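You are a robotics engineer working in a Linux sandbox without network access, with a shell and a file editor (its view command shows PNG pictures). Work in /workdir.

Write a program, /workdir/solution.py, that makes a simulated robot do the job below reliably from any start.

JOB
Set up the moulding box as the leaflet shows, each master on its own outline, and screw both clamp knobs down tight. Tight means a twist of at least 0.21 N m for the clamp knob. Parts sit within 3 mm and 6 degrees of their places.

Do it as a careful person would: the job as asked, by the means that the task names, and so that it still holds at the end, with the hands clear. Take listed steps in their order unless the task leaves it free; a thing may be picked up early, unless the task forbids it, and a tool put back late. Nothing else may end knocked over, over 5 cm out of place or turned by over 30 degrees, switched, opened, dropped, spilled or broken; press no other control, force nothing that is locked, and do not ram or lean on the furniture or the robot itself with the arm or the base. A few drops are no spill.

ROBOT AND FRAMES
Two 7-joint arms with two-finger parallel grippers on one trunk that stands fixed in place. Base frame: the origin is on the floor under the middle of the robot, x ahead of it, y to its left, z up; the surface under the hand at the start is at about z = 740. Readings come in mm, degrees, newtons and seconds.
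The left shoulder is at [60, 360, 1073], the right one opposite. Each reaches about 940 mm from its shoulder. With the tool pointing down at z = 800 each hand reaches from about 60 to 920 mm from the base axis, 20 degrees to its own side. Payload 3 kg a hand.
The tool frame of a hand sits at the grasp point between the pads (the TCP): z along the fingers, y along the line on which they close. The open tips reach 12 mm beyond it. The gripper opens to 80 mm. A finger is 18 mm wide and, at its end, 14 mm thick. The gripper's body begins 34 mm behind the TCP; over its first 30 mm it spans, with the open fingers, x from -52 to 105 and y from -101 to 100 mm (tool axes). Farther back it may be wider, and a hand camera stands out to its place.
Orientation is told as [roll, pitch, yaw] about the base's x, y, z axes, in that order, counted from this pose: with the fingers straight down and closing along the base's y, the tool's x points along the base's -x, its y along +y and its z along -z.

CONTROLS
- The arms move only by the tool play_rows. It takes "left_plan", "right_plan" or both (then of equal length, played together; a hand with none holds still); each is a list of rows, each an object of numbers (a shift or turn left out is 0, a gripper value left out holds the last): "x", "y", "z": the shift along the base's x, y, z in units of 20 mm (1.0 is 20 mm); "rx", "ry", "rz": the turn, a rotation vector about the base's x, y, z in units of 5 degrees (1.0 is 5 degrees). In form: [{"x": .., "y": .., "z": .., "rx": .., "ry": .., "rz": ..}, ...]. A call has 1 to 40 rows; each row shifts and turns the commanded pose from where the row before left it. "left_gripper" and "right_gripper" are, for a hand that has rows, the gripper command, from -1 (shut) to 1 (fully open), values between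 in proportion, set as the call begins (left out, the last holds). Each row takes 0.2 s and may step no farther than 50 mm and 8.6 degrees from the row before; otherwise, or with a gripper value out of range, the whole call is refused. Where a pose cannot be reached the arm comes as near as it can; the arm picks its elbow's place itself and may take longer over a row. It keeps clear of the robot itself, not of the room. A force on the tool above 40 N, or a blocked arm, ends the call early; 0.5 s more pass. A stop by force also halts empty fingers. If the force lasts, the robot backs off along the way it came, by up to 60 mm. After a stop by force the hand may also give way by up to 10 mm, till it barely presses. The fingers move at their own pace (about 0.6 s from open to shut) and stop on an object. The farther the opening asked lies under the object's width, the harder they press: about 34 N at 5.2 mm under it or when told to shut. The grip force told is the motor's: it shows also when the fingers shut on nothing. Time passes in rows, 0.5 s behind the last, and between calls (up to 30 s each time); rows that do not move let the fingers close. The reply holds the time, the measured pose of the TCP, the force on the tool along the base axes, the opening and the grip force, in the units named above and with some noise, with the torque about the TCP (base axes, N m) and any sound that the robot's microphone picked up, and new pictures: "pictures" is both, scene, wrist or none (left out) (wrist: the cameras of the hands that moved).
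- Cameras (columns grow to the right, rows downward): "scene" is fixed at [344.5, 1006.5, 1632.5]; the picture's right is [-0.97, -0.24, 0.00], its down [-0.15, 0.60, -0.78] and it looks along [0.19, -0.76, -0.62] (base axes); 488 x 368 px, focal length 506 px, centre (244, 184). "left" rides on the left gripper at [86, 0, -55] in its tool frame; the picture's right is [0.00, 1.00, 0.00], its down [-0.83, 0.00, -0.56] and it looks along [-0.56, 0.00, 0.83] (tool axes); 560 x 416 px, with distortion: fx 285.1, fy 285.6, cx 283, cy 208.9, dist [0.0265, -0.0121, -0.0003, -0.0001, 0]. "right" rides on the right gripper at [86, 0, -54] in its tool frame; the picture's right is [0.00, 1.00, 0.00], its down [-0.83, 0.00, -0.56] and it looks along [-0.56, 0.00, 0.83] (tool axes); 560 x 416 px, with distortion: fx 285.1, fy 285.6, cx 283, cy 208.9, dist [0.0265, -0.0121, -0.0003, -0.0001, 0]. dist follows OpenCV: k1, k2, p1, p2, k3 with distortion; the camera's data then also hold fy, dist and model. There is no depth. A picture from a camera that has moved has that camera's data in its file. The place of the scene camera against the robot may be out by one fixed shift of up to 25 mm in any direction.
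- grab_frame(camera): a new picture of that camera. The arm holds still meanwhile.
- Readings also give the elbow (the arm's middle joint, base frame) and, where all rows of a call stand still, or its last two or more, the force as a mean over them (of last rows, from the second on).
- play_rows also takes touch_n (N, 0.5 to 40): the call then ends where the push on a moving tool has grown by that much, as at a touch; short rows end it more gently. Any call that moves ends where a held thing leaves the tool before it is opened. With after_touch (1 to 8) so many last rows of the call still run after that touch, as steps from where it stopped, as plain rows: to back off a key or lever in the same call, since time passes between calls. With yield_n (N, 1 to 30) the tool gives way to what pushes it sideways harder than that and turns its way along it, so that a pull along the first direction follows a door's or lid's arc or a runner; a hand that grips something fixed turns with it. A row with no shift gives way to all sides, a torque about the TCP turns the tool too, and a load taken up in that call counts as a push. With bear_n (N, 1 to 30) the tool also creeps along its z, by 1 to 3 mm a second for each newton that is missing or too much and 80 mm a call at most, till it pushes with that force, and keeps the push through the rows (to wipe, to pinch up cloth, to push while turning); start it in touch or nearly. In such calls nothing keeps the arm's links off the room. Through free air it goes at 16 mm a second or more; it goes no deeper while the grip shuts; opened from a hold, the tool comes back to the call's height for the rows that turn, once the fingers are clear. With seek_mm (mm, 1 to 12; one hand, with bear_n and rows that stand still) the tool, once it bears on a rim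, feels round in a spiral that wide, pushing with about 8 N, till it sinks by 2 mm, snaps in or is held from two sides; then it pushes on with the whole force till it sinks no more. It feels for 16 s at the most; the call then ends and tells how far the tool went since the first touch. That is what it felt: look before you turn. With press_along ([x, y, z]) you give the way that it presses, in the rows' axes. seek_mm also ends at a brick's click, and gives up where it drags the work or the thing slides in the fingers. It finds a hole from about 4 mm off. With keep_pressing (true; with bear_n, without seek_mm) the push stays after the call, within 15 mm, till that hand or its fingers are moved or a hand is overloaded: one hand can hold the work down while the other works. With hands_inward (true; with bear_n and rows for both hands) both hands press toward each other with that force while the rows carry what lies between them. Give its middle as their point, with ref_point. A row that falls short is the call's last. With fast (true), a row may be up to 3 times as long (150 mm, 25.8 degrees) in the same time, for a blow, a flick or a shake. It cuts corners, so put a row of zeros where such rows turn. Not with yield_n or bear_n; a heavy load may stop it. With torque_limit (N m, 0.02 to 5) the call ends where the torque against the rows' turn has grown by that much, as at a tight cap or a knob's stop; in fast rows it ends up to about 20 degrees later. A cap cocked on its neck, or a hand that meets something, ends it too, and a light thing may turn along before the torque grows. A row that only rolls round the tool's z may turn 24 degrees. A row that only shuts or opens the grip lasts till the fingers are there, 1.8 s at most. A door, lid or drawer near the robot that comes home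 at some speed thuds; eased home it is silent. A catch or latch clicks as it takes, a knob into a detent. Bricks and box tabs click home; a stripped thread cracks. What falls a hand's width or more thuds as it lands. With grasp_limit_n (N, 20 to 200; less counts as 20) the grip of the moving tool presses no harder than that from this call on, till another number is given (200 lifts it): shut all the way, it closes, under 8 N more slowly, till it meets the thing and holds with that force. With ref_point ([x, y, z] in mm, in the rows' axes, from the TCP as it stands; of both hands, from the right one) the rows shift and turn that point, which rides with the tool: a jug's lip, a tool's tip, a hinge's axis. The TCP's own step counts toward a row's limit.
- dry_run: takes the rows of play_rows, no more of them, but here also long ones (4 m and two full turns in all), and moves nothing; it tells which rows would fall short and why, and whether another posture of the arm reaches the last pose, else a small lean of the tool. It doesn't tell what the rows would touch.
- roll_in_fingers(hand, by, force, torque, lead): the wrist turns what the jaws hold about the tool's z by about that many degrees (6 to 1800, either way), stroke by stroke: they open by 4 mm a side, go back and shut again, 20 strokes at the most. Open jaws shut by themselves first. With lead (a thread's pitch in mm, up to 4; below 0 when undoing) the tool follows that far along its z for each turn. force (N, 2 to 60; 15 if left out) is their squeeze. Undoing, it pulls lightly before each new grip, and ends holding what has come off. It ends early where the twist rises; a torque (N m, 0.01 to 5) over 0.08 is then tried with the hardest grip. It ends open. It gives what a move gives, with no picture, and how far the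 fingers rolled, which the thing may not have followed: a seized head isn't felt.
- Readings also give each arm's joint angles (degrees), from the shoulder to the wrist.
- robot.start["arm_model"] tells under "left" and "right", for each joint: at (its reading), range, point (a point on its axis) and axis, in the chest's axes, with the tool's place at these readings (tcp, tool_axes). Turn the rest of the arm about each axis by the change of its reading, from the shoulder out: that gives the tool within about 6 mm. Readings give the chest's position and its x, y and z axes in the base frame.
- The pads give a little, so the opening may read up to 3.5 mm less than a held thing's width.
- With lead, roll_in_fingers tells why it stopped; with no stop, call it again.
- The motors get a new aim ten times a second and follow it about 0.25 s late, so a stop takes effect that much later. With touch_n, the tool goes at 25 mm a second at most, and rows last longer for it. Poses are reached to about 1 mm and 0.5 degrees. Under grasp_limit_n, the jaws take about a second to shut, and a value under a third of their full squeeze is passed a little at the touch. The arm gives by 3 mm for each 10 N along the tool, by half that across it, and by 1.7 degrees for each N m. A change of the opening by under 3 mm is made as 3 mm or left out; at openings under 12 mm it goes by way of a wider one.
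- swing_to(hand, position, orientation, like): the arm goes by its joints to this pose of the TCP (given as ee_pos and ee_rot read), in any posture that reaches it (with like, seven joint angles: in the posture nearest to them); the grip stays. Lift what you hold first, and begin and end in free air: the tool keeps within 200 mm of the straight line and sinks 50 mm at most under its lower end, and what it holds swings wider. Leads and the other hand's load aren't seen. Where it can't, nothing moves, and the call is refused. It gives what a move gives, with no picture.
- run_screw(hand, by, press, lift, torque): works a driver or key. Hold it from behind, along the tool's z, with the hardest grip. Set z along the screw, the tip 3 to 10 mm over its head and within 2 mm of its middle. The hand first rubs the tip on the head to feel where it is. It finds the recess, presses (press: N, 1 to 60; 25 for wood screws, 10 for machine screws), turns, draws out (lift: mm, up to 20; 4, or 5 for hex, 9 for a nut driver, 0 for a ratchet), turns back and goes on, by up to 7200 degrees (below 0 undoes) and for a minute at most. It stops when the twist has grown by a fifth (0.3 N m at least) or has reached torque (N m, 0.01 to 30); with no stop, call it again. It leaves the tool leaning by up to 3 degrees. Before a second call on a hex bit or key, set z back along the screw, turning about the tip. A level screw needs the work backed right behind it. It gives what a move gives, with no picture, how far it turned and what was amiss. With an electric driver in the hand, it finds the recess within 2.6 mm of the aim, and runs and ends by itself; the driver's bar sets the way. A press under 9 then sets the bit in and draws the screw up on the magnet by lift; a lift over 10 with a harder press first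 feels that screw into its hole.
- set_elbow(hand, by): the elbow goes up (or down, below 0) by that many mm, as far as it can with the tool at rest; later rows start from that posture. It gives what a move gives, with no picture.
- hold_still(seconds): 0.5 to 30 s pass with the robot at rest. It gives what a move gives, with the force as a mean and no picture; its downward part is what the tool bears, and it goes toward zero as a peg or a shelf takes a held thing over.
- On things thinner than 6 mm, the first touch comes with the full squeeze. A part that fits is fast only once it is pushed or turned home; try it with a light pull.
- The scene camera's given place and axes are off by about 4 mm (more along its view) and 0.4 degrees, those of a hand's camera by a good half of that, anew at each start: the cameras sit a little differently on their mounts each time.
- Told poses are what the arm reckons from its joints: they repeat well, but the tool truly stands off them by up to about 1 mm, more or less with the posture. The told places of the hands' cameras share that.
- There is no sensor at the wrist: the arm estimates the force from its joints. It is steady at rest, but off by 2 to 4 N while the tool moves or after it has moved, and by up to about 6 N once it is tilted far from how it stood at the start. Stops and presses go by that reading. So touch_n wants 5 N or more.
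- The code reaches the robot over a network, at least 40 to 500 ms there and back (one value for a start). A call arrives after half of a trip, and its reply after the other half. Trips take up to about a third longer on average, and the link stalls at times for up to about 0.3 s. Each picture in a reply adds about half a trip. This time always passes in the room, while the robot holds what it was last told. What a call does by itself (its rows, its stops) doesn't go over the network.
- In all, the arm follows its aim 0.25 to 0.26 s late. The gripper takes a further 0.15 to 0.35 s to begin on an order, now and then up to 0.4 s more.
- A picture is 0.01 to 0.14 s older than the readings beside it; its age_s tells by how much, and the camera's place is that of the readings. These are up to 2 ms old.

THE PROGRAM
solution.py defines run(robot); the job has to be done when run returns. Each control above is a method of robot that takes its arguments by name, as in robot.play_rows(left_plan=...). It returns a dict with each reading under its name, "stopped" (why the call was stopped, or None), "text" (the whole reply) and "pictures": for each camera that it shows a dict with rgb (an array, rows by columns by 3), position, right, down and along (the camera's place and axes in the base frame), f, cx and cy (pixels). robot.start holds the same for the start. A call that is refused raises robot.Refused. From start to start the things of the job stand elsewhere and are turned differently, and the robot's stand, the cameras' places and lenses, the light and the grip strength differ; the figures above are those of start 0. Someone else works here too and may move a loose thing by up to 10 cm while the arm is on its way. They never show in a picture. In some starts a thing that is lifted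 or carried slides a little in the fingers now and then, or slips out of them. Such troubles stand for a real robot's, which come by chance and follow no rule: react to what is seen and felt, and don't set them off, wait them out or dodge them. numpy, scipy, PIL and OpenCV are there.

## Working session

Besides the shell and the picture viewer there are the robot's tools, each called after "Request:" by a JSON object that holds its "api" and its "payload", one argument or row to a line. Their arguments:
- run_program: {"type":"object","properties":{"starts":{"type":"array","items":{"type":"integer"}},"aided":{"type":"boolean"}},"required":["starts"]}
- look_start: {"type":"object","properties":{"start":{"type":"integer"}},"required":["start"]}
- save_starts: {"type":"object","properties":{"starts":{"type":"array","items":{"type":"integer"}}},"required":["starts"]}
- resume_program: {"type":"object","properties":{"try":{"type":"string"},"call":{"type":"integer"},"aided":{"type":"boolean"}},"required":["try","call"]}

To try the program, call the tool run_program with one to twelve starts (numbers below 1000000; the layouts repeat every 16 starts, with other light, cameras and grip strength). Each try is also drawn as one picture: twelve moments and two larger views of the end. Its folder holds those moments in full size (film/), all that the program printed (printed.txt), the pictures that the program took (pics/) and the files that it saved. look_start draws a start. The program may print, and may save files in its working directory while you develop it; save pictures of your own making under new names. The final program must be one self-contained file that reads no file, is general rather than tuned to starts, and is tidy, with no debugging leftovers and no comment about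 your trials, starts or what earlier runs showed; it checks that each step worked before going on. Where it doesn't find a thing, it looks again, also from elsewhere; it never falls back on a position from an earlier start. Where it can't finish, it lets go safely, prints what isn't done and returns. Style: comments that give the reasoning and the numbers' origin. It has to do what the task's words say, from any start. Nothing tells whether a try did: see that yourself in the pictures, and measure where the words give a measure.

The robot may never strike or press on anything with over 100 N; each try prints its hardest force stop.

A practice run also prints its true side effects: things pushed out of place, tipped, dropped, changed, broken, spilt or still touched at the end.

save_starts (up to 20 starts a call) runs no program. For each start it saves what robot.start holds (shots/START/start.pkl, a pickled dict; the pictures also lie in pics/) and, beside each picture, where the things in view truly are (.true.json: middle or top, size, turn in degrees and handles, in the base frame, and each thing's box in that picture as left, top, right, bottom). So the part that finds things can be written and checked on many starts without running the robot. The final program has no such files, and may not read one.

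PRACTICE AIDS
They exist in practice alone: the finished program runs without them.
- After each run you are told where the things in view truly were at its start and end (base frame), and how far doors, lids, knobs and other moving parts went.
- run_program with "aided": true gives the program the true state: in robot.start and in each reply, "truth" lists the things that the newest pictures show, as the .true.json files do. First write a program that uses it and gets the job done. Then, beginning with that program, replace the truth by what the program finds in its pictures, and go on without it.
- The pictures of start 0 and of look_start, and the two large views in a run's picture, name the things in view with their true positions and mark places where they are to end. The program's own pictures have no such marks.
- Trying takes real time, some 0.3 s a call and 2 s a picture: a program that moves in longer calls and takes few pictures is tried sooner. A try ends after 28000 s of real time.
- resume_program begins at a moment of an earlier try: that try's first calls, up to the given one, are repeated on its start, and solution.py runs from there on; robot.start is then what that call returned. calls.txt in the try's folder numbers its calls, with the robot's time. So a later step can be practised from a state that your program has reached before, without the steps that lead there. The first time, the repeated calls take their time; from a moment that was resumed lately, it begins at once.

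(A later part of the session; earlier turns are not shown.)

```bash
cd /workdir && cat dev/v.py dev/t12.py dev/t25.py dev/p.sh build.sh; ls runs dev; cat dev/t22.py
```

```text
import sys,pickle,json,time; sys.path.insert(0,'/workdir'); sys.path.insert(0,'/workdir/dev')
from solution import *
from sheet import sheet
def told(p):
    u,_,v=np.linalg.svd(np.array([p['right'],p['down'],p['along']]).T); T=np.eye(4); T[:3,:3]=u@v; T[:3,3]=p['position']; return T
DOWN_=np.diag([-1.,1,-1,1])
def mkview(p,ee=None,w=80,fix=np.eye(4)):
    if ee is None: ee=p['ee']
    T=np.eye(4); T[:3,3]=ee[0]; T[:3,:3]=ee[1]
    return View(p,told(p)@fix,T,w,[])
def startviews(s):
    d=pickle.load(open(f'/workdir/shots/{s}/start.pkl','rb'))
    return [mkview(d['pictures'][h],(d[h+'_ee_pos'],(turn(*d[h+'_ee_rot'])@DOWN_)[:3,:3])) for h in('left','right')]
def truth(s):
    T={}
    for c in ['scene','left','right']:
        for t in json.load(open(f'/workdir/shots/{s}/pics/000_{c}.true.json'))['things']: T[(t['name'],tuple(t['centre']))]=t
    return list(T.values())
BY={s.name:s for s in (*MASTERS,LONG_WALL,END_WALL,STRAP,KNOB)}; BY['moulding board']=BOARD
def true_pose(t):
    s=BY[t['name']]; return shift(*t['centre'][:2],t['foot_top_z'][0])@turn(z=t['yaw'])@shift(*-s.middle[:2])
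def draw(view,items,scale=1,crop=None,clear=None):
    im=cv2.resize(view.image.astype(np.uint8)[:,:,::-1],None,fx=scale,fy=scale,interpolation=cv2.INTER_CUBIC)
    if clear is not None: im[cv2.resize(clear,None,fx=scale,fy=scale)<.5]//=2
    for shape,pose in items:
        pts=contour(view,shape,pose)[0]
        pts=np.vstack([pts]+[m[0] for m in shape.marks])
        for u in (view.pixels(moved(pose,pts))+.5)*scale:
            if 0<=u[0]<im.shape[1] and 0<=u[1]<im.shape[0]: im[int(u[1]),int(u[0])]=(0,255,0)
    if crop is not None:
        c=((view.pixels(crop[0])+.5)*scale).astype(int); w=int(crop[1]*scale); im=cv2.copyMakeBorder(im,w,w,w,w,0); c=np.clip(c,0,[im.shape[1]-2*w,im.shape[0]-2*w]); im=im[c[1]:c[1]+2*w,c[0]:c[0]+2*w]
    return im
def show(T): return '[%.1f %.1f %.1f] rpy [%.1f %.1f %.1f]'%(*T[:3,3],*Rotation.from_matrix(T[:3,:3]).as_euler('xyz',degrees=True))
import glob
def load(run):
    r,_,st=str(run).partition('_')
    d=glob.glob(f'/workdir/runs/{int(r):03d}_start{st or "*"}')[0]
    L=pickle.load(open(d+'/log.pkl','rb'))
    for e in L:
        e['pic']['rgb']=cv2.imdecode(e['pic']['rgb'],1)
    return L
def lview(e,fix=None):
    cam=e['camera'] if fix is None else e['camera']@invert(e['fix'])@fix
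    return View(e['pic'],cam,e['tool'],e['opening'])
def ltruth(L):
    T={}
    for e in L:
        tr=e['truth']
        if tr is None: continue
        for t in tr: T[(t['name'],tuple(t['centre']))]=t
    return list(T.values())
class FakeRobot:
    def __init__(s,n): s.start=pickle.load(open(f'/workdir/shots/{n}/start.pkl','rb'))
    class Refused(Exception): pass
def ljob(e,n):
    j=Job(FakeRobot(n)); j.board=e['board']; j.leaflet=e['leaflet']
    j.loose=[Thing(BY[a],p) for a,p in e['loose']]
    for a,p in e['placed']:
        st=min((st for st in j.seats if st.shape is BY[a]),key=lambda st:length(st.pose[:3,3]-p[:3,3])); st.filled=True; st.pose=p
    return j
def lthings(e,load_=True):
    th=[Thing(BY[a],p) for a,p in e['loose']]
    if e['board'] is not None: th+=[Thing(BOARD,e['board']),Thing(POSTS,e['board'])]+[Thing(BY[a],e['board']@p) for a,p in e['placed']]
    if load_ and e['load']: th+=[Thing(BY[e['load'][0]],e['tool']@e['load'][1])]
    return th
def lview(e,fix=None):
    cam=e['camera'] if fix is None else e['camera']@invert(e['fix'])@fix
    return View(e['pic'],cam,e['tool'],e['opening'],lthings(e)+([Thing(LEAFLET,e['leaflet'])] if e['leaflet'] is not None else []))
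# overlay sheet: t12.py all|load|none RUN:idx,idx RUN:idx ...
from v import *
import sys
ims=[]
for a in sys.argv[2:]:
  run,ids=a.split(':'); L=load(run)
  for i in map(int,ids.split(',')):
    e=L[i]; v=lview(e)
    items=[(BY[e['load'][0]],e['tool']@e['load'][1])] if e['load'] and sys.argv[1]!='none' else []
    if sys.argv[1]=='all' and e['board'] is not None: items+=[(BY[a],p) for a,p in e['loose']]+[(BOARD,e['board']),(POSTS,e['board'])]+[(BY[a],e['board']@p) for a,p in e['placed']]
    im=draw(v,items); cv2.putText(im,run+':'+str(i),(5,20),0,.7,(255,0,255),2); ims.append(im)
sheet(ims,3,'/tmp/a.png')
from v import *
ims=[]
for run in ('12_0','12_6','12_10','12_13','11_1','11_4'):
    L=load(run); V=[lview(e) for e in L[:6] if e['by']=='overview']
    T=find_table(V); print(run,T.min(0),T.max(0))
    x,y,w=grid_within(rectangle(300,1020,-700,800),2); tot=np.zeros((*x.shape,3),np.float32); wt=np.zeros(x.shape,np.float32)
    for v in V:
        at=v.pixels(np.dstack([x,y,np.full(x.shape,TABLE)])); s=sample(v.clear_of([]),at); tot+=s[...,None]*sample(v.image,at); wt+=s
    im=np.ascontiguousarray((tot/np.maximum(wt,.5)[...,None])[:,:,::-1].astype(np.uint8)); cv2.polylines(im,[((T-(300,-700))/2).astype(np.int32)],True,(0,255,0)); ims.append(im)
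sheet(ims,6,'/tmp/a.png')
#!/bin/sh
# compact print of a run: p.sh 012_start6 [from] [to]
python3 - "$@" <<'P'
import sys,re
t=open('/workdir/runs/%s/printed.txt'%sys.argv[1]).read()
out=[];pic=''
for l in t.splitlines():
    m=re.match(r'\s*\[pic (\d+) #(\d+) t=(\d+)',l)
    if m: pic='p%s#%s'%(m[1],m[2]); continue
    if not l.strip(): continue
    l=re.sub(r'(\d\.\d\d)\d+',r'\1',l); l=re.sub(r'\s+',' ',l); l=l.replace('[ ','[').replace(' ]',']').replace('; the commanded pose is now the measured one','')
    out.append((pic+' ' if pic else ' ')+l.strip()); pic=''
a=int(sys.argv[2]) if len(sys.argv)>2 else 0; b=int(sys.argv[3]) if len(sys.argv)>3 else 10**6
print('\n'.join(out[a:b]))
P
#!/bin/sh
cd /workdir; python3 - "$@" <<'P'
import glob,sys
files=sorted(glob.glob('src/[a-x]_*.py'))+(sys.argv[1:] or glob.glob('src/z_*.py'))
s='\n\n\n'.join(open(f).read().strip('\n') for f in files)+'\n'
if not sys.argv[1:]: s=''.join(l for l in s.splitlines(True) if not l.rstrip().endswith('# DEBUG'))
open('solution.py','w').write(s)
P
dev:
a.png
b.png
cam.py
corr13.npy
explore.py
f_job_old.txt
fix13.pkl
kin.py
lib0.py
list.py
outl.pkl
p.sh
sheet.py
sheet_left.png
sheet_right.png
sheet_scene.png
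t1.py
t10.py
t11.py
t12.py
t13.py
t14.py
t15.py
t16.py
t17.py
t18.py
t19.py
t2.py
t20.py
t21.py
t22.py
t23.py
t24.py
t25.py
t3.py
t4.py
t5.py
t6.py
t7.py
t8.py
t9.py
tail.py
v.py

runs:
002_start1
003_start1
004_start13
005_start13
006_start16
008_start6
009_start6
010_start6
011_start1
011_start4
012_start0
012_start10
012_start13
012_start6
# offline: plan the whole job on the true layout
from v import *
np.set_printoptions(suppress=True,precision=1,linewidth=200)
def mkjob(s):
    j=Job(FakeRobot(s)); T=truth(s)
    j.board=true_pose([t for t in T if t['name']=='moulding board'][0])
    j.loose=[Thing(BY[t['name']],true_pose(t)) for t in T if t['name'] in BY and t['name']!='moulding board' and t['centre'][1]>-480]
    j.leaflet=find_leaflet(startviews(s))
    standing=np.vstack([t.corners for t in j.things()]); j.table=cv2.convexHull(standing[standing[:,2]<TABLE+6,:2].astype(np.float32))[:,0]
    return j
def goto(arm,P):
    arm.link.readings[arm.hand+'_ee_pos']=P[:3,3]; arm.link.readings[arm.hand+'_ee_rot']=Rotation.from_matrix((P@DOWN)[:3,:3]).as_euler('xyz',degrees=True)
def fake(j,verbose=True):
    def go(arm,P):
        r=Room(j.things()).route(arm,P); goto(arm,P); return len(r)
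    def take(thing,plan):
        a=plan.arm; at=thing.pose@plan.grasp.pose; go(a,shift(z=HOVER)@at); j.loose.remove(thing); a.load=Thing(thing.shape,invert(plan.grasp.pose)); a.link.readings[a.hand+'_width']=plan.grasp.width; goto(a,shift(z=30)@at)
        p=a.posture(at); q=a.posture(plan.goal@plan.grasp.pose)
        if verbose: print('  %-16s %-5s cost %4.1f lean %2.0f->%2.0f slack %3.0f %3.0f twist %4.0f %4.0f'%(thing.shape.name,a.hand,plan.cost,180-tilt(at),180-tilt(plan.goal@plan.grasp.pose),p.slack,q.slack,p.twist,q.twist),end=' ')
        return True
    def put_in(a,seat,goal):
        n=go(a,shift(z=max(STUD_TOP+12-seat.pose[2,3],seat.entry+30))@goal@invert(a.load.pose)); a.load=None; seat.filled=True; seat.pose=invert(j.board)@goal
        if verbose: print('route',n)
    def set_down(a,goal):
        n=go(a,shift(z=40)@goal@invert(a.load.pose)); sh=a.load.shape; a.load=None
        if tilt(goal)<45: goal=shift(*goal[:2,3],TABLE)@turn(z=heading(goal))
        j.loose.append(Thing(sh,goal)); print('SET DOWN',show(goal))
    def tighten(seat):
        room=Room(j.things(but=seat)); p=screwing_plan(room,j.arms,seat.carried(j.board)); seat.tight=True
        if p is None: print('  NO SCREW PLAN'); return
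        at=p.goal@p.grasp.pose
        print('  screw',p.arm.hand,'lean %.0f slack %.0f'%(180-tilt(at),p.arm.posture(at).slack),'sweep clearance %.0f'%min(Room([Thing(LEAFLET,j.leaflet)]).clearance(p.arm,shift(z=-8)@at@turn(z=y),48) for y in range(0,360,15)))
    j.take,j.put_in,j.set_down,j.tighten=take,put_in,set_down,tighten
    j.find_missing=lambda:None
    for a in j.arms: goto(a,a.home)
if __name__=='__main__':
  for s in map(int,sys.argv[1:]):
    j=mkjob(s); print('start',s,show(j.board),'leaflet',show(j.leaflet),[m.name for m in j.missing()])
    for m in j.missing():
        j.loose.append(Thing(m,shift(*{0:(928,-202),10:(923,-336)}.get(s,(500,-400)),740)))
    fake(j); t0=time.time()
    for i in range(18):
        if not j.undone(): break
        try: j.advance()
        except Trouble as e: print('TROUBLE',e); break
    print('  cpu %.1f'%(time.time()-t0))
```

```bash
cd /workdir && dev/p.sh 012_start6 | cut -c1-200 | head -220
```

```text
p6#19 calibrate right [1.62 1.18 -0.65 -2.41 -0.54 2.49 0.04 0.16 0.04] (0.87, 1.0)
 calibrate right [1.77 1.34 -0.6 -3.09 -0.52 2.34 0.04 0.27 0.03] (0.67, 1.0)
p9#29 calibrate left [-1.48 1.15 0.11 0.69 0.54 2.3 0.06 0.07 -0.18] (0.96, 1.0)
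 calibrate left [-1.5 1.24 0.07 0.85 0.55 2.13 0.07 0.03 -0.14] (0.72, 1.0)
 found long wall [744.2 450.4 762.] 91.3 0.97
 found end wall [586.9 358.7 762.] 76.0 0.95
 found long wall [645.1 428.2 762.] 100.9 0.95
 found end wall [468.9 357.2 762.] 107.1 0.94
 found clamp strap [530.1 40.2 745.] 144.0 0.93
 found clamp strap [561.4 -144.4 745.] 17.0 0.89
 found heart master [468.9 -100.7 748.7] 78.4 0.86
 found clamp knob [726.5 -193.9 748.5] 51.5 0.83
 found butterfly master [650.8 -124.2 748.] -66.0 0.81
 found clamp knob [630.9 -252.2 748.5] -12.4 0.76
 found frog master [514.6 -280.1 748.2] 167.8 0.62
p10#34 take butterfly master right cost 6.9 lean 0 [1. -0.4 0.7] [0. 0. -0.2] [0.85 1.]
 width 27.8 for 28.8 30.8 [0.5 0.4 0.]
p12#41 firm [-1.5 -0.3 0.] [0.1 2.3 0.1] [0.82 0.55] 27.8
 slid [-2. -0.3 0.5] [-0.1 2.1 -0.1] [0.84 0.56] 27.8
 board [1.43 -1.23 0.24] [0. 0. -0.1] [0.97 0.7]
p13#43 firm [-1.4 -0.6 -0.3] [0. 1.9 1.3] [0.8 0.54] 27.8
 slid [-1.4 -0.6 -0.3] [-0. 2.4 1.3] [0.8 0.55] 27.8
 board [-0.24 -0.12 0.29] [-0. 0. 0.05] [0.93 0.56]
 off aim [-0.24 -0.28 0.29] [0.2 -0.05 -0.02]
 stopped [-0.04 0.92 0.89] [-0.2, -0.5, 2.5] [0.15, 0.03, 0.03]
p14#49 board [-0.12 0.03 -0.51] [0. 0. -0.06] [0.96 0.62]
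 placed butterfly master [-0.53 0.54 0.23] [-0.8 0.6 -0.] [0.89 1.]
p15#54 take heart master left cost 8.5 lean 0 [-0.3 0.9 0.8] [-0. 0. -0.] [0.9 1.]
 width 37.8 for 38.5 31.6 [0.4 0.1 0.6]
p17#61 firm [1.8 0.6 1.6] [0.2 0.1 -1.7] [0.43 0.68] 37.5
 slid [1.6 0.4 2.9] [0.2 7.7 -1.8] [0.88 0.68] 37.5
 board [-1.29 1.46 0.34] [-0. -0. 0.07] [0.98 0.63]
p18#64 firm [-0. -0.1 0.] [-0.2 -0.2 -0.7] [0.91 0.68] 37.5
 slid [-0.1 -0.1 0.1] [-0.2 -0.3 -0.8] [0.91 0.69] 37.5
 board [0.11 -0.32 -0.08] [-0. 0. 0.02] [0.96 0.28]
 off aim [0.15 0.11 0.07] [-0.04 -0.19 -0.32]
 stopped [0.35 -0.09 0.37] [0.1, 2.1, 1.0] [-0.19, 0.02, 0.06]
p19#70 board [-0.18 0.16 -0.03] [-0. 0. -0.01] [0.98 0.42]
 placed heart master [-0.24 0.44 0.46] [-0.5 0.4 0.6] [0.29 1.]
p20#74 take frog master left cost 10.5 lean 10 [0.5 1.4 -0.2] [0. 0. 0.5] [0.84 1.]
 width 32.1 for 32.7 30.6 [-0. 0.2 -1.2]
p22#82 firm [-1.3 -0.3 0.2] [-0.2 1.8 1.6] [0.72 0.56] 31.9
 slid [-0.3 -0.2 -0.8] [-0.4 4.6 1.7] [0.74 0.54] 31.9
 board [0.18 -0.03 -0.4] [-0. -0. 0.02] [0.94 0.64]
p23#84 firm [-0.8 -0.1 -0.7] [-0.1 0.5 0.8] [0.57 0.56] 31.9
 slid [-1.7 -0.5 0.9] [-0.2 5.6 2.7] [0.67 0.56] 31.9
 board [0.24 -0.04 0.3] [0. -0. -0.03] [0.97 0.53]
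 off aim [-0.4 -0.84 0.14] [0.13 0.02 0.17]
 stopped [0.1 -0.74 2.14] [-0.9, 1.4, 0.4] [0.0, -0.12, 0.1]
p24#90 board [-0.02 -0.13 -0.04] [0. 0. 0.02] [0.96 0.4]
 placed frog master [0.41 -0.56 -0.36] [-0.5 0.5 -1.3] [0.83 1.]
p25#93 take long wall left cost 2.4 lean 0 [0.1 0.3 0.5] [0.1 0. -0.1] [0.97 1.]
 width 10.0 for 10.0 31.7 [0.5 0.1 -0.]
p27#100 firm [-0.7 -0.3 0.5] [0.2 0.2 0.3] [0.65 0.67] 10.0
 slid [-0.7 -0.3 0.6] [0.2 0.2 0.3] [0.65 0.67] 10.0
 board [0.24 0.41 -0.06] [0. 0. 0.02] [0.91 0.38]
p28#102 firm [-0.7 -0.3 0.5] [0.2 0.2 0.3] [0.75 0.67] 10.0
 slid [-0.7 -0.3 0.6] [0.2 0.2 0.3] [0.75 0.67] 10.0
 board [-0.16 0.31 0.31] [0. 0. 0.] [0.91 0.4]
 off aim [0.32 0.45 0.15] [-0.08 0.01 0.01]
 stopped [-0.18 -0.75 -0.25] [-0.5, -0.8, 0.4] [0.13, -0.16, 0.13]
p29#108 board [0.04 -0.13 -0.02] [0. 0. -0.03] [0.94 0.44]
 placed long wall [0.26 -0.04 0.42] [0.2 0.2 -0.1] [0.95 1.]
p30#111 take long wall left cost 3.7 lean 0 [0.2 0.6 0.] [0. 0. -0.2] [0.94 1.]
 width 10.0 for 10.0 30.7 [0.2 0. 0.2]
p32#118 firm [-0.3 -0.1 0.2] [0.1 0.4 -0.3] [0.51 0.64] 10.0
 slid [-0.3 -0.1 0.2] [0.1 0.4 -0.3] [0.52 0.65] 10.0
 board [-0.46 -0.92 -0.56] [-0. -0. -0.07] [0.92 0.2]
p33#120 firm [-0.3 -0. 0.1] [0.1 0.4 -0.3] [0.44 0.64] 10.0
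 slid [-0.3 -0.1 0.2] [0.1 0.4 -0.3] [0.44 0.64] 10.0
 board [-0.17 -0.01 -0.21] [-0. -0. 0.04] [0.92 0.12]
 off aim [-0.12 0.01 0.03] [0.15 0.52 0.12]
 stopped [0.28 0.01 0.43] [-0.8, 2.1, 0.7] [-0.27, -0.24, 0.08]
p34#126 board [0.89 -0.46 0.21] [-0. 0. 0.36] [0.84 0.21]
 placed long wall [-0.78 0.59 1.08] [0.4 0.1 -0.7] [0.9 1.]
p35#129 take end wall left cost 3.7 lean 0 [0.3 -0.3 -0.5] [-0.1 -0.1 0.3] [0.91 1.]
 width 9.5 for 10.0 31.1 [-0.1 0. -0.2]
p37#136 firm [-0. -0.1 0.] [0. 0.2 -0.] [0.92 0.49] 9.5
 slid [0. -0.1 0.1] [0. 1. -0.] [0.92 0.49] 9.5
 board [-0.43 1.35 -0.21] [-0. 0. -0.29] [0.8 0.46]
p38#138 firm [-0. -0.1 -0.3] [-0.1 0.1 0.1] [0.87 0.48] 9.2
 slid [-0.2 -0.3 0.3] [-0. 0.9 0.2] [0.89 0.49] 9.2
 board [0.54 0.05 -0.04] [-0. 0. -0.07] [0.82 0.38]
 off aim [-0.27 -0.53 -0.81] [-0.03 -0.51 0.1]
 stopped [0.23 -0.53 4.19] [-1.5, -0.1, 0.1] [0.08, -0.23, -0.04]
 SEEK [-2.87 0.57 0.19] stopped in row 5 (left hand): it sank and bears again, or is held from two sides
p39#145 board [-1.5 0.47 -0.07] [-0. 0. 0.41] [0.84 0.4]
 placed end wall [-0.62 -0.11 0.09] [0.2 -0.3 0.] [0.9 0.63]
p40#148 take end wall left cost 6.4 lean 10 [0.4 0. -0.2] [-0.1 -0. 0.1] [0.93 1.]
 width 9.2 for 10.0 30.9 [-0. 0.2 0.3]
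p42#155 firm [-0.4 -0. -0.5] [0. 0.2 0.] [0.96 0.72] 9.2
 slid [-0.4 -0. -0.5] [0. 0.2 0.] [0.96 0.72] 9.2
 board [0.19 -0.02 0.48] [-0. 0. -0.02] [0.9 0.43]
p43#158 firm [-0.4 -0. -0.5] [0. 0.2 0.] [0.95 0.72] 9.2
 slid [-0.3 -0. -0.6] [0. 0.3 0.] [0.95 0.72] 9.2
 board [-0.27 -0.79 0.15] [-0. 0. 0.01] [0.84 0.4]
 off aim [-0.2 -0.16 0.23] [0.13 -0.22 0.28]
 stopped [0.4 -0.56 4.43] [0.4, -0.2, 0.6] [0.12, -0.04, -0.03]
 SEEK [1.1 0.64 -0.37] stopped in row 5 (left hand): it sank and bears again, or is held from two sides
p44#165 board [0.95 0.87 0.05] [-0. 0. 0.32] [0.87 0.41]
 placed end wall [-0.08 0.05 -0.49] [-0.1 0.6 -0.4] [0.93 0.7]
p45#168 take clamp strap left cost 2.9 lean 0 [-1.2 1. 0.1] [0.1 0.2 0.] [0.95 1.]
 width 25.1 for 26.0 31.4 [0.7 -0.2 -0.]
p47#175 firm [-0.3 -0.2 -0.1] [0.1 0. 0.2] [0.93 0.68] 25.1
 slid [-0.4 -0.2 0.] [0.1 -0. 0.3] [0.94 0.7] 25.1
 board [-0.3 -0.9 -0.44] [-0. -0. -0.07] [0.77 0.61]
p48#177 firm [-0.1 -0.1 -0.3] [-0.1 0.1 0.2] [0.92 0.63] 25.1
 slid [-0. -0.1 -0.3] [-0.1 0.1 0.2] [0.93 0.68] 25.1
 board [-0.01 -0.12 0.31] [0. -0. -0.01] [0.71 0.6]
 off aim [-0.53 0.15 -0.89] [-0.15 -0.19 -0.27]
 stopped [0.07 0.35 0.31] [-0.5, 0.8, 0.5] [0.0, -0.15, 0.02]
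p49#183 board [0.4 -3.56 -0.26] [-0. -0. 0.11] [0.81 0.6]
 placed clamp strap [0.43 1.45 -0.1] [4.3 0.5 0.3] [0.81 1.]
p50#188 take clamp strap right cost 3.9 lean 0 [0.4 0.5 -0.5] [0. -0.1 -0.2] [0.95 1.]
 width 25.1 for 26.0 31.3 [1.8 -0. 0.6]
p52#195 firm [-0.3 -1.3 -0.7] [0.2 -0.5 -0.1] [0.88 0.67] 25.1
 slid [-0.3 -1.3 -0.7] [0.2 -0.4 -0.1] [0.89 0.68] 25.1
 board [0.51 3.69 0.49] [-0. -0. -0.1] [0.6 0.6]
p53#197 firm [0.3 -1.3 -1.2] [-0. -0.2 0.1] [0.92 0.72] 25.1
 slid [0.5 -1.3 -1.4] [0. 0. 0.1] [0.91 0.73] 25.1
 board [0.04 -0.07 -0.12] [0. 0. 0.12] [0.59 0.6]
 off aim [-0.13 0. 1.25] [0.11 0.12 0.17]
 stopped [0.07 0.5 0.45] [-0.5, -0.1, 2.8] [-0.01, 0.01, 0.27]
p54#203 board [0. -0.11 0.13] [-0. -0. -0.09] [0.59 0.59]
 placed clamp strap [-0.33 -0.79 0.53] [-0.6 0.2 0.] [0.93 1.]
p55#207 take clamp knob right cost 1.8 lean 0 [0.6 0.6 -0.3] [-0. 0. 0.5] [0.92 1.]
 width 31.3 for 32.0 31.0 [0.9 0.7 0.4]
p57#215 firm [-0.8 -1.2 -0.4] [0.1 0.5 -0.3] [0.47 0.61] 31.3
 slid [-1.7 -1.1 0.1] [0. -0.1 -0.4] [0.46 0.6] 31.3
 board [0.22 -0. 0.07] [-0. 0. -0.05] [0.62 0.61]
p58#217 firm [-0.7 -0.9 -0.4] [0. 0.3 0.9] [0.38 0.58] 31.3
 slid [-2.3 -0.7 0.7] [0. -1.6 0.7] [0.37 0.6] 31.3
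 board [0.06 0.11 0.06] [-0. 0. -0.06] [0.59 0.62]
 off aim [0.05 0.29 0.65] [0.31 0.09 -0.05]
 stopped [0.15 0.59 -0.15] [-0.2, -0.6, 3.6] [0.17, 0.14, 0.14]
p59#223 board [-0.12 -0.23 -0.15] [0. 0. -0.09] [0.67 0.65]
 placed clamp knob [-0.13 -0.62 0.01] [-0.5 0.2 0.3] [0.58 1.]
p60#226 board [-0.06 0.16 0.02] [-0. -0. 0.01] [0.68 0.66]
 rolled 1090.0 [-0.41 -0.4 -4.24] None
 rolled 890.0 [-0.91 0. -6.74] None
 rolled 184.0 [-0.51 0.1 -7.14] the twist at the wrist rose to the torque asked for
p61#233 board [-0.1 -0.79 -0.05] [-0. -0. -0.1] [0.74 0.71]
 placed clamp knob [0.22 -0.32 -0.28] [-0. 0.1 -13.4] [0.65 1.]
 detour clamp knob 8.7 direct inf
p62#236 take clamp knob right cost 8.7 lean 0 [0.4 0.8 -0.] [-0. 0. 4.3] [0.9 1.]
 width 31.3 for 32.0 31.2 [0.4 -0. 0.4]
p64#243 firm [-1. -1.2 0.] [0.1 1.2 -0.2] [0.89 0.61] 31.3
 slid [-1.4 -1.2 0.3] [0.1 1. -0.2] [0.89 0.64] 31.3
 set down clamp knob [538.9 2.8 748.4] [0.8 0.2 -0.1] tilt 0
p65#252 take clamp knob left cost 2.1 lean 0 [-2.1 -0.2 0.4] [0. -0. 0.3] [0.72 1.]
 width 31.3 for 32.0 31.4 [0.3 0.6 0.]
p67#259 firm [-0.8 -0.1 0.] [-0. 1. 0.4] [0.4 0.59] 31.3
 slid [-0.7 -0.1 -0.1] [-0.1 1.8 0.2] [0.42 0.62] 31.3
 board [-0.91 -3.15 -0.38] [-0. -0. 0.18] [0.8 0.6]
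p68#261 firm [-0.7 -0.1 0.] [-0.1 1. 0.2] [0.51 0.61] 31.3
 slid [-1.1 -0.1 0.2] [-0.1 1. -0.1] [0.52 0.61] 31.3
 board [0.06 0.17 0.11] [0. 0. 0.06] [0.73 0.62]
 off aim [0.3 0.95 -0.02] [-0.18 0.03 0.02]
 stopped [0.7 -0.25 8.98] [1.0, 1.0, -0.4] [0.04, -0.01, -0.07]
 SEEK [-1.1 4.25 0.18] stopped in row 5 (left hand): it sank and bears again, or is held from two sides
p69#268 board [-0.13 -0.04 -0.26] [-0. -0. 0.06] [0.77 0.63]
 placed clamp knob [-0.35 3.67 -0.2] [0. -0.3 -0.4] [0.59 1.]
 CHECK FAILED
p70#271 board [-0.08 1.07 -0.17] [-0. -0. 0.07] [0.71 0.64]
 rolled 1050.0 [-1.79 3.25 -2.79] None
 rolled 900.0 [-2.59 3.15 -5.49] None
 rolled 208.0 [-2.79 2.95 -5.79] the twist at the wrist rose to the torque asked for
p71#278 board [-1.75 0.33 0.58] [0. -0. 0.45] [0.75 0.72]
 placed clamp knob [0. 2.75 -0.06] [0.5 -0.2 43.1] [0.68 1.]
 real 1113 cpu 39
```

```bash
cd /workdir && ./build.sh dev/tail.py && cd dev && python3 t25.py
```

```text
12_0 [ 444. -428.] [1012.  796.]
12_6 [ 340. -332.] [1012.  796.]
12_10 [ 484. -484.] [1012.  796.]
12_13 [ 340. -444.] [1012.  796.]
11_1 [ 396. -372.] [1012.  796.]
11_4 [ 436. -332.] [1012.  796.]
```

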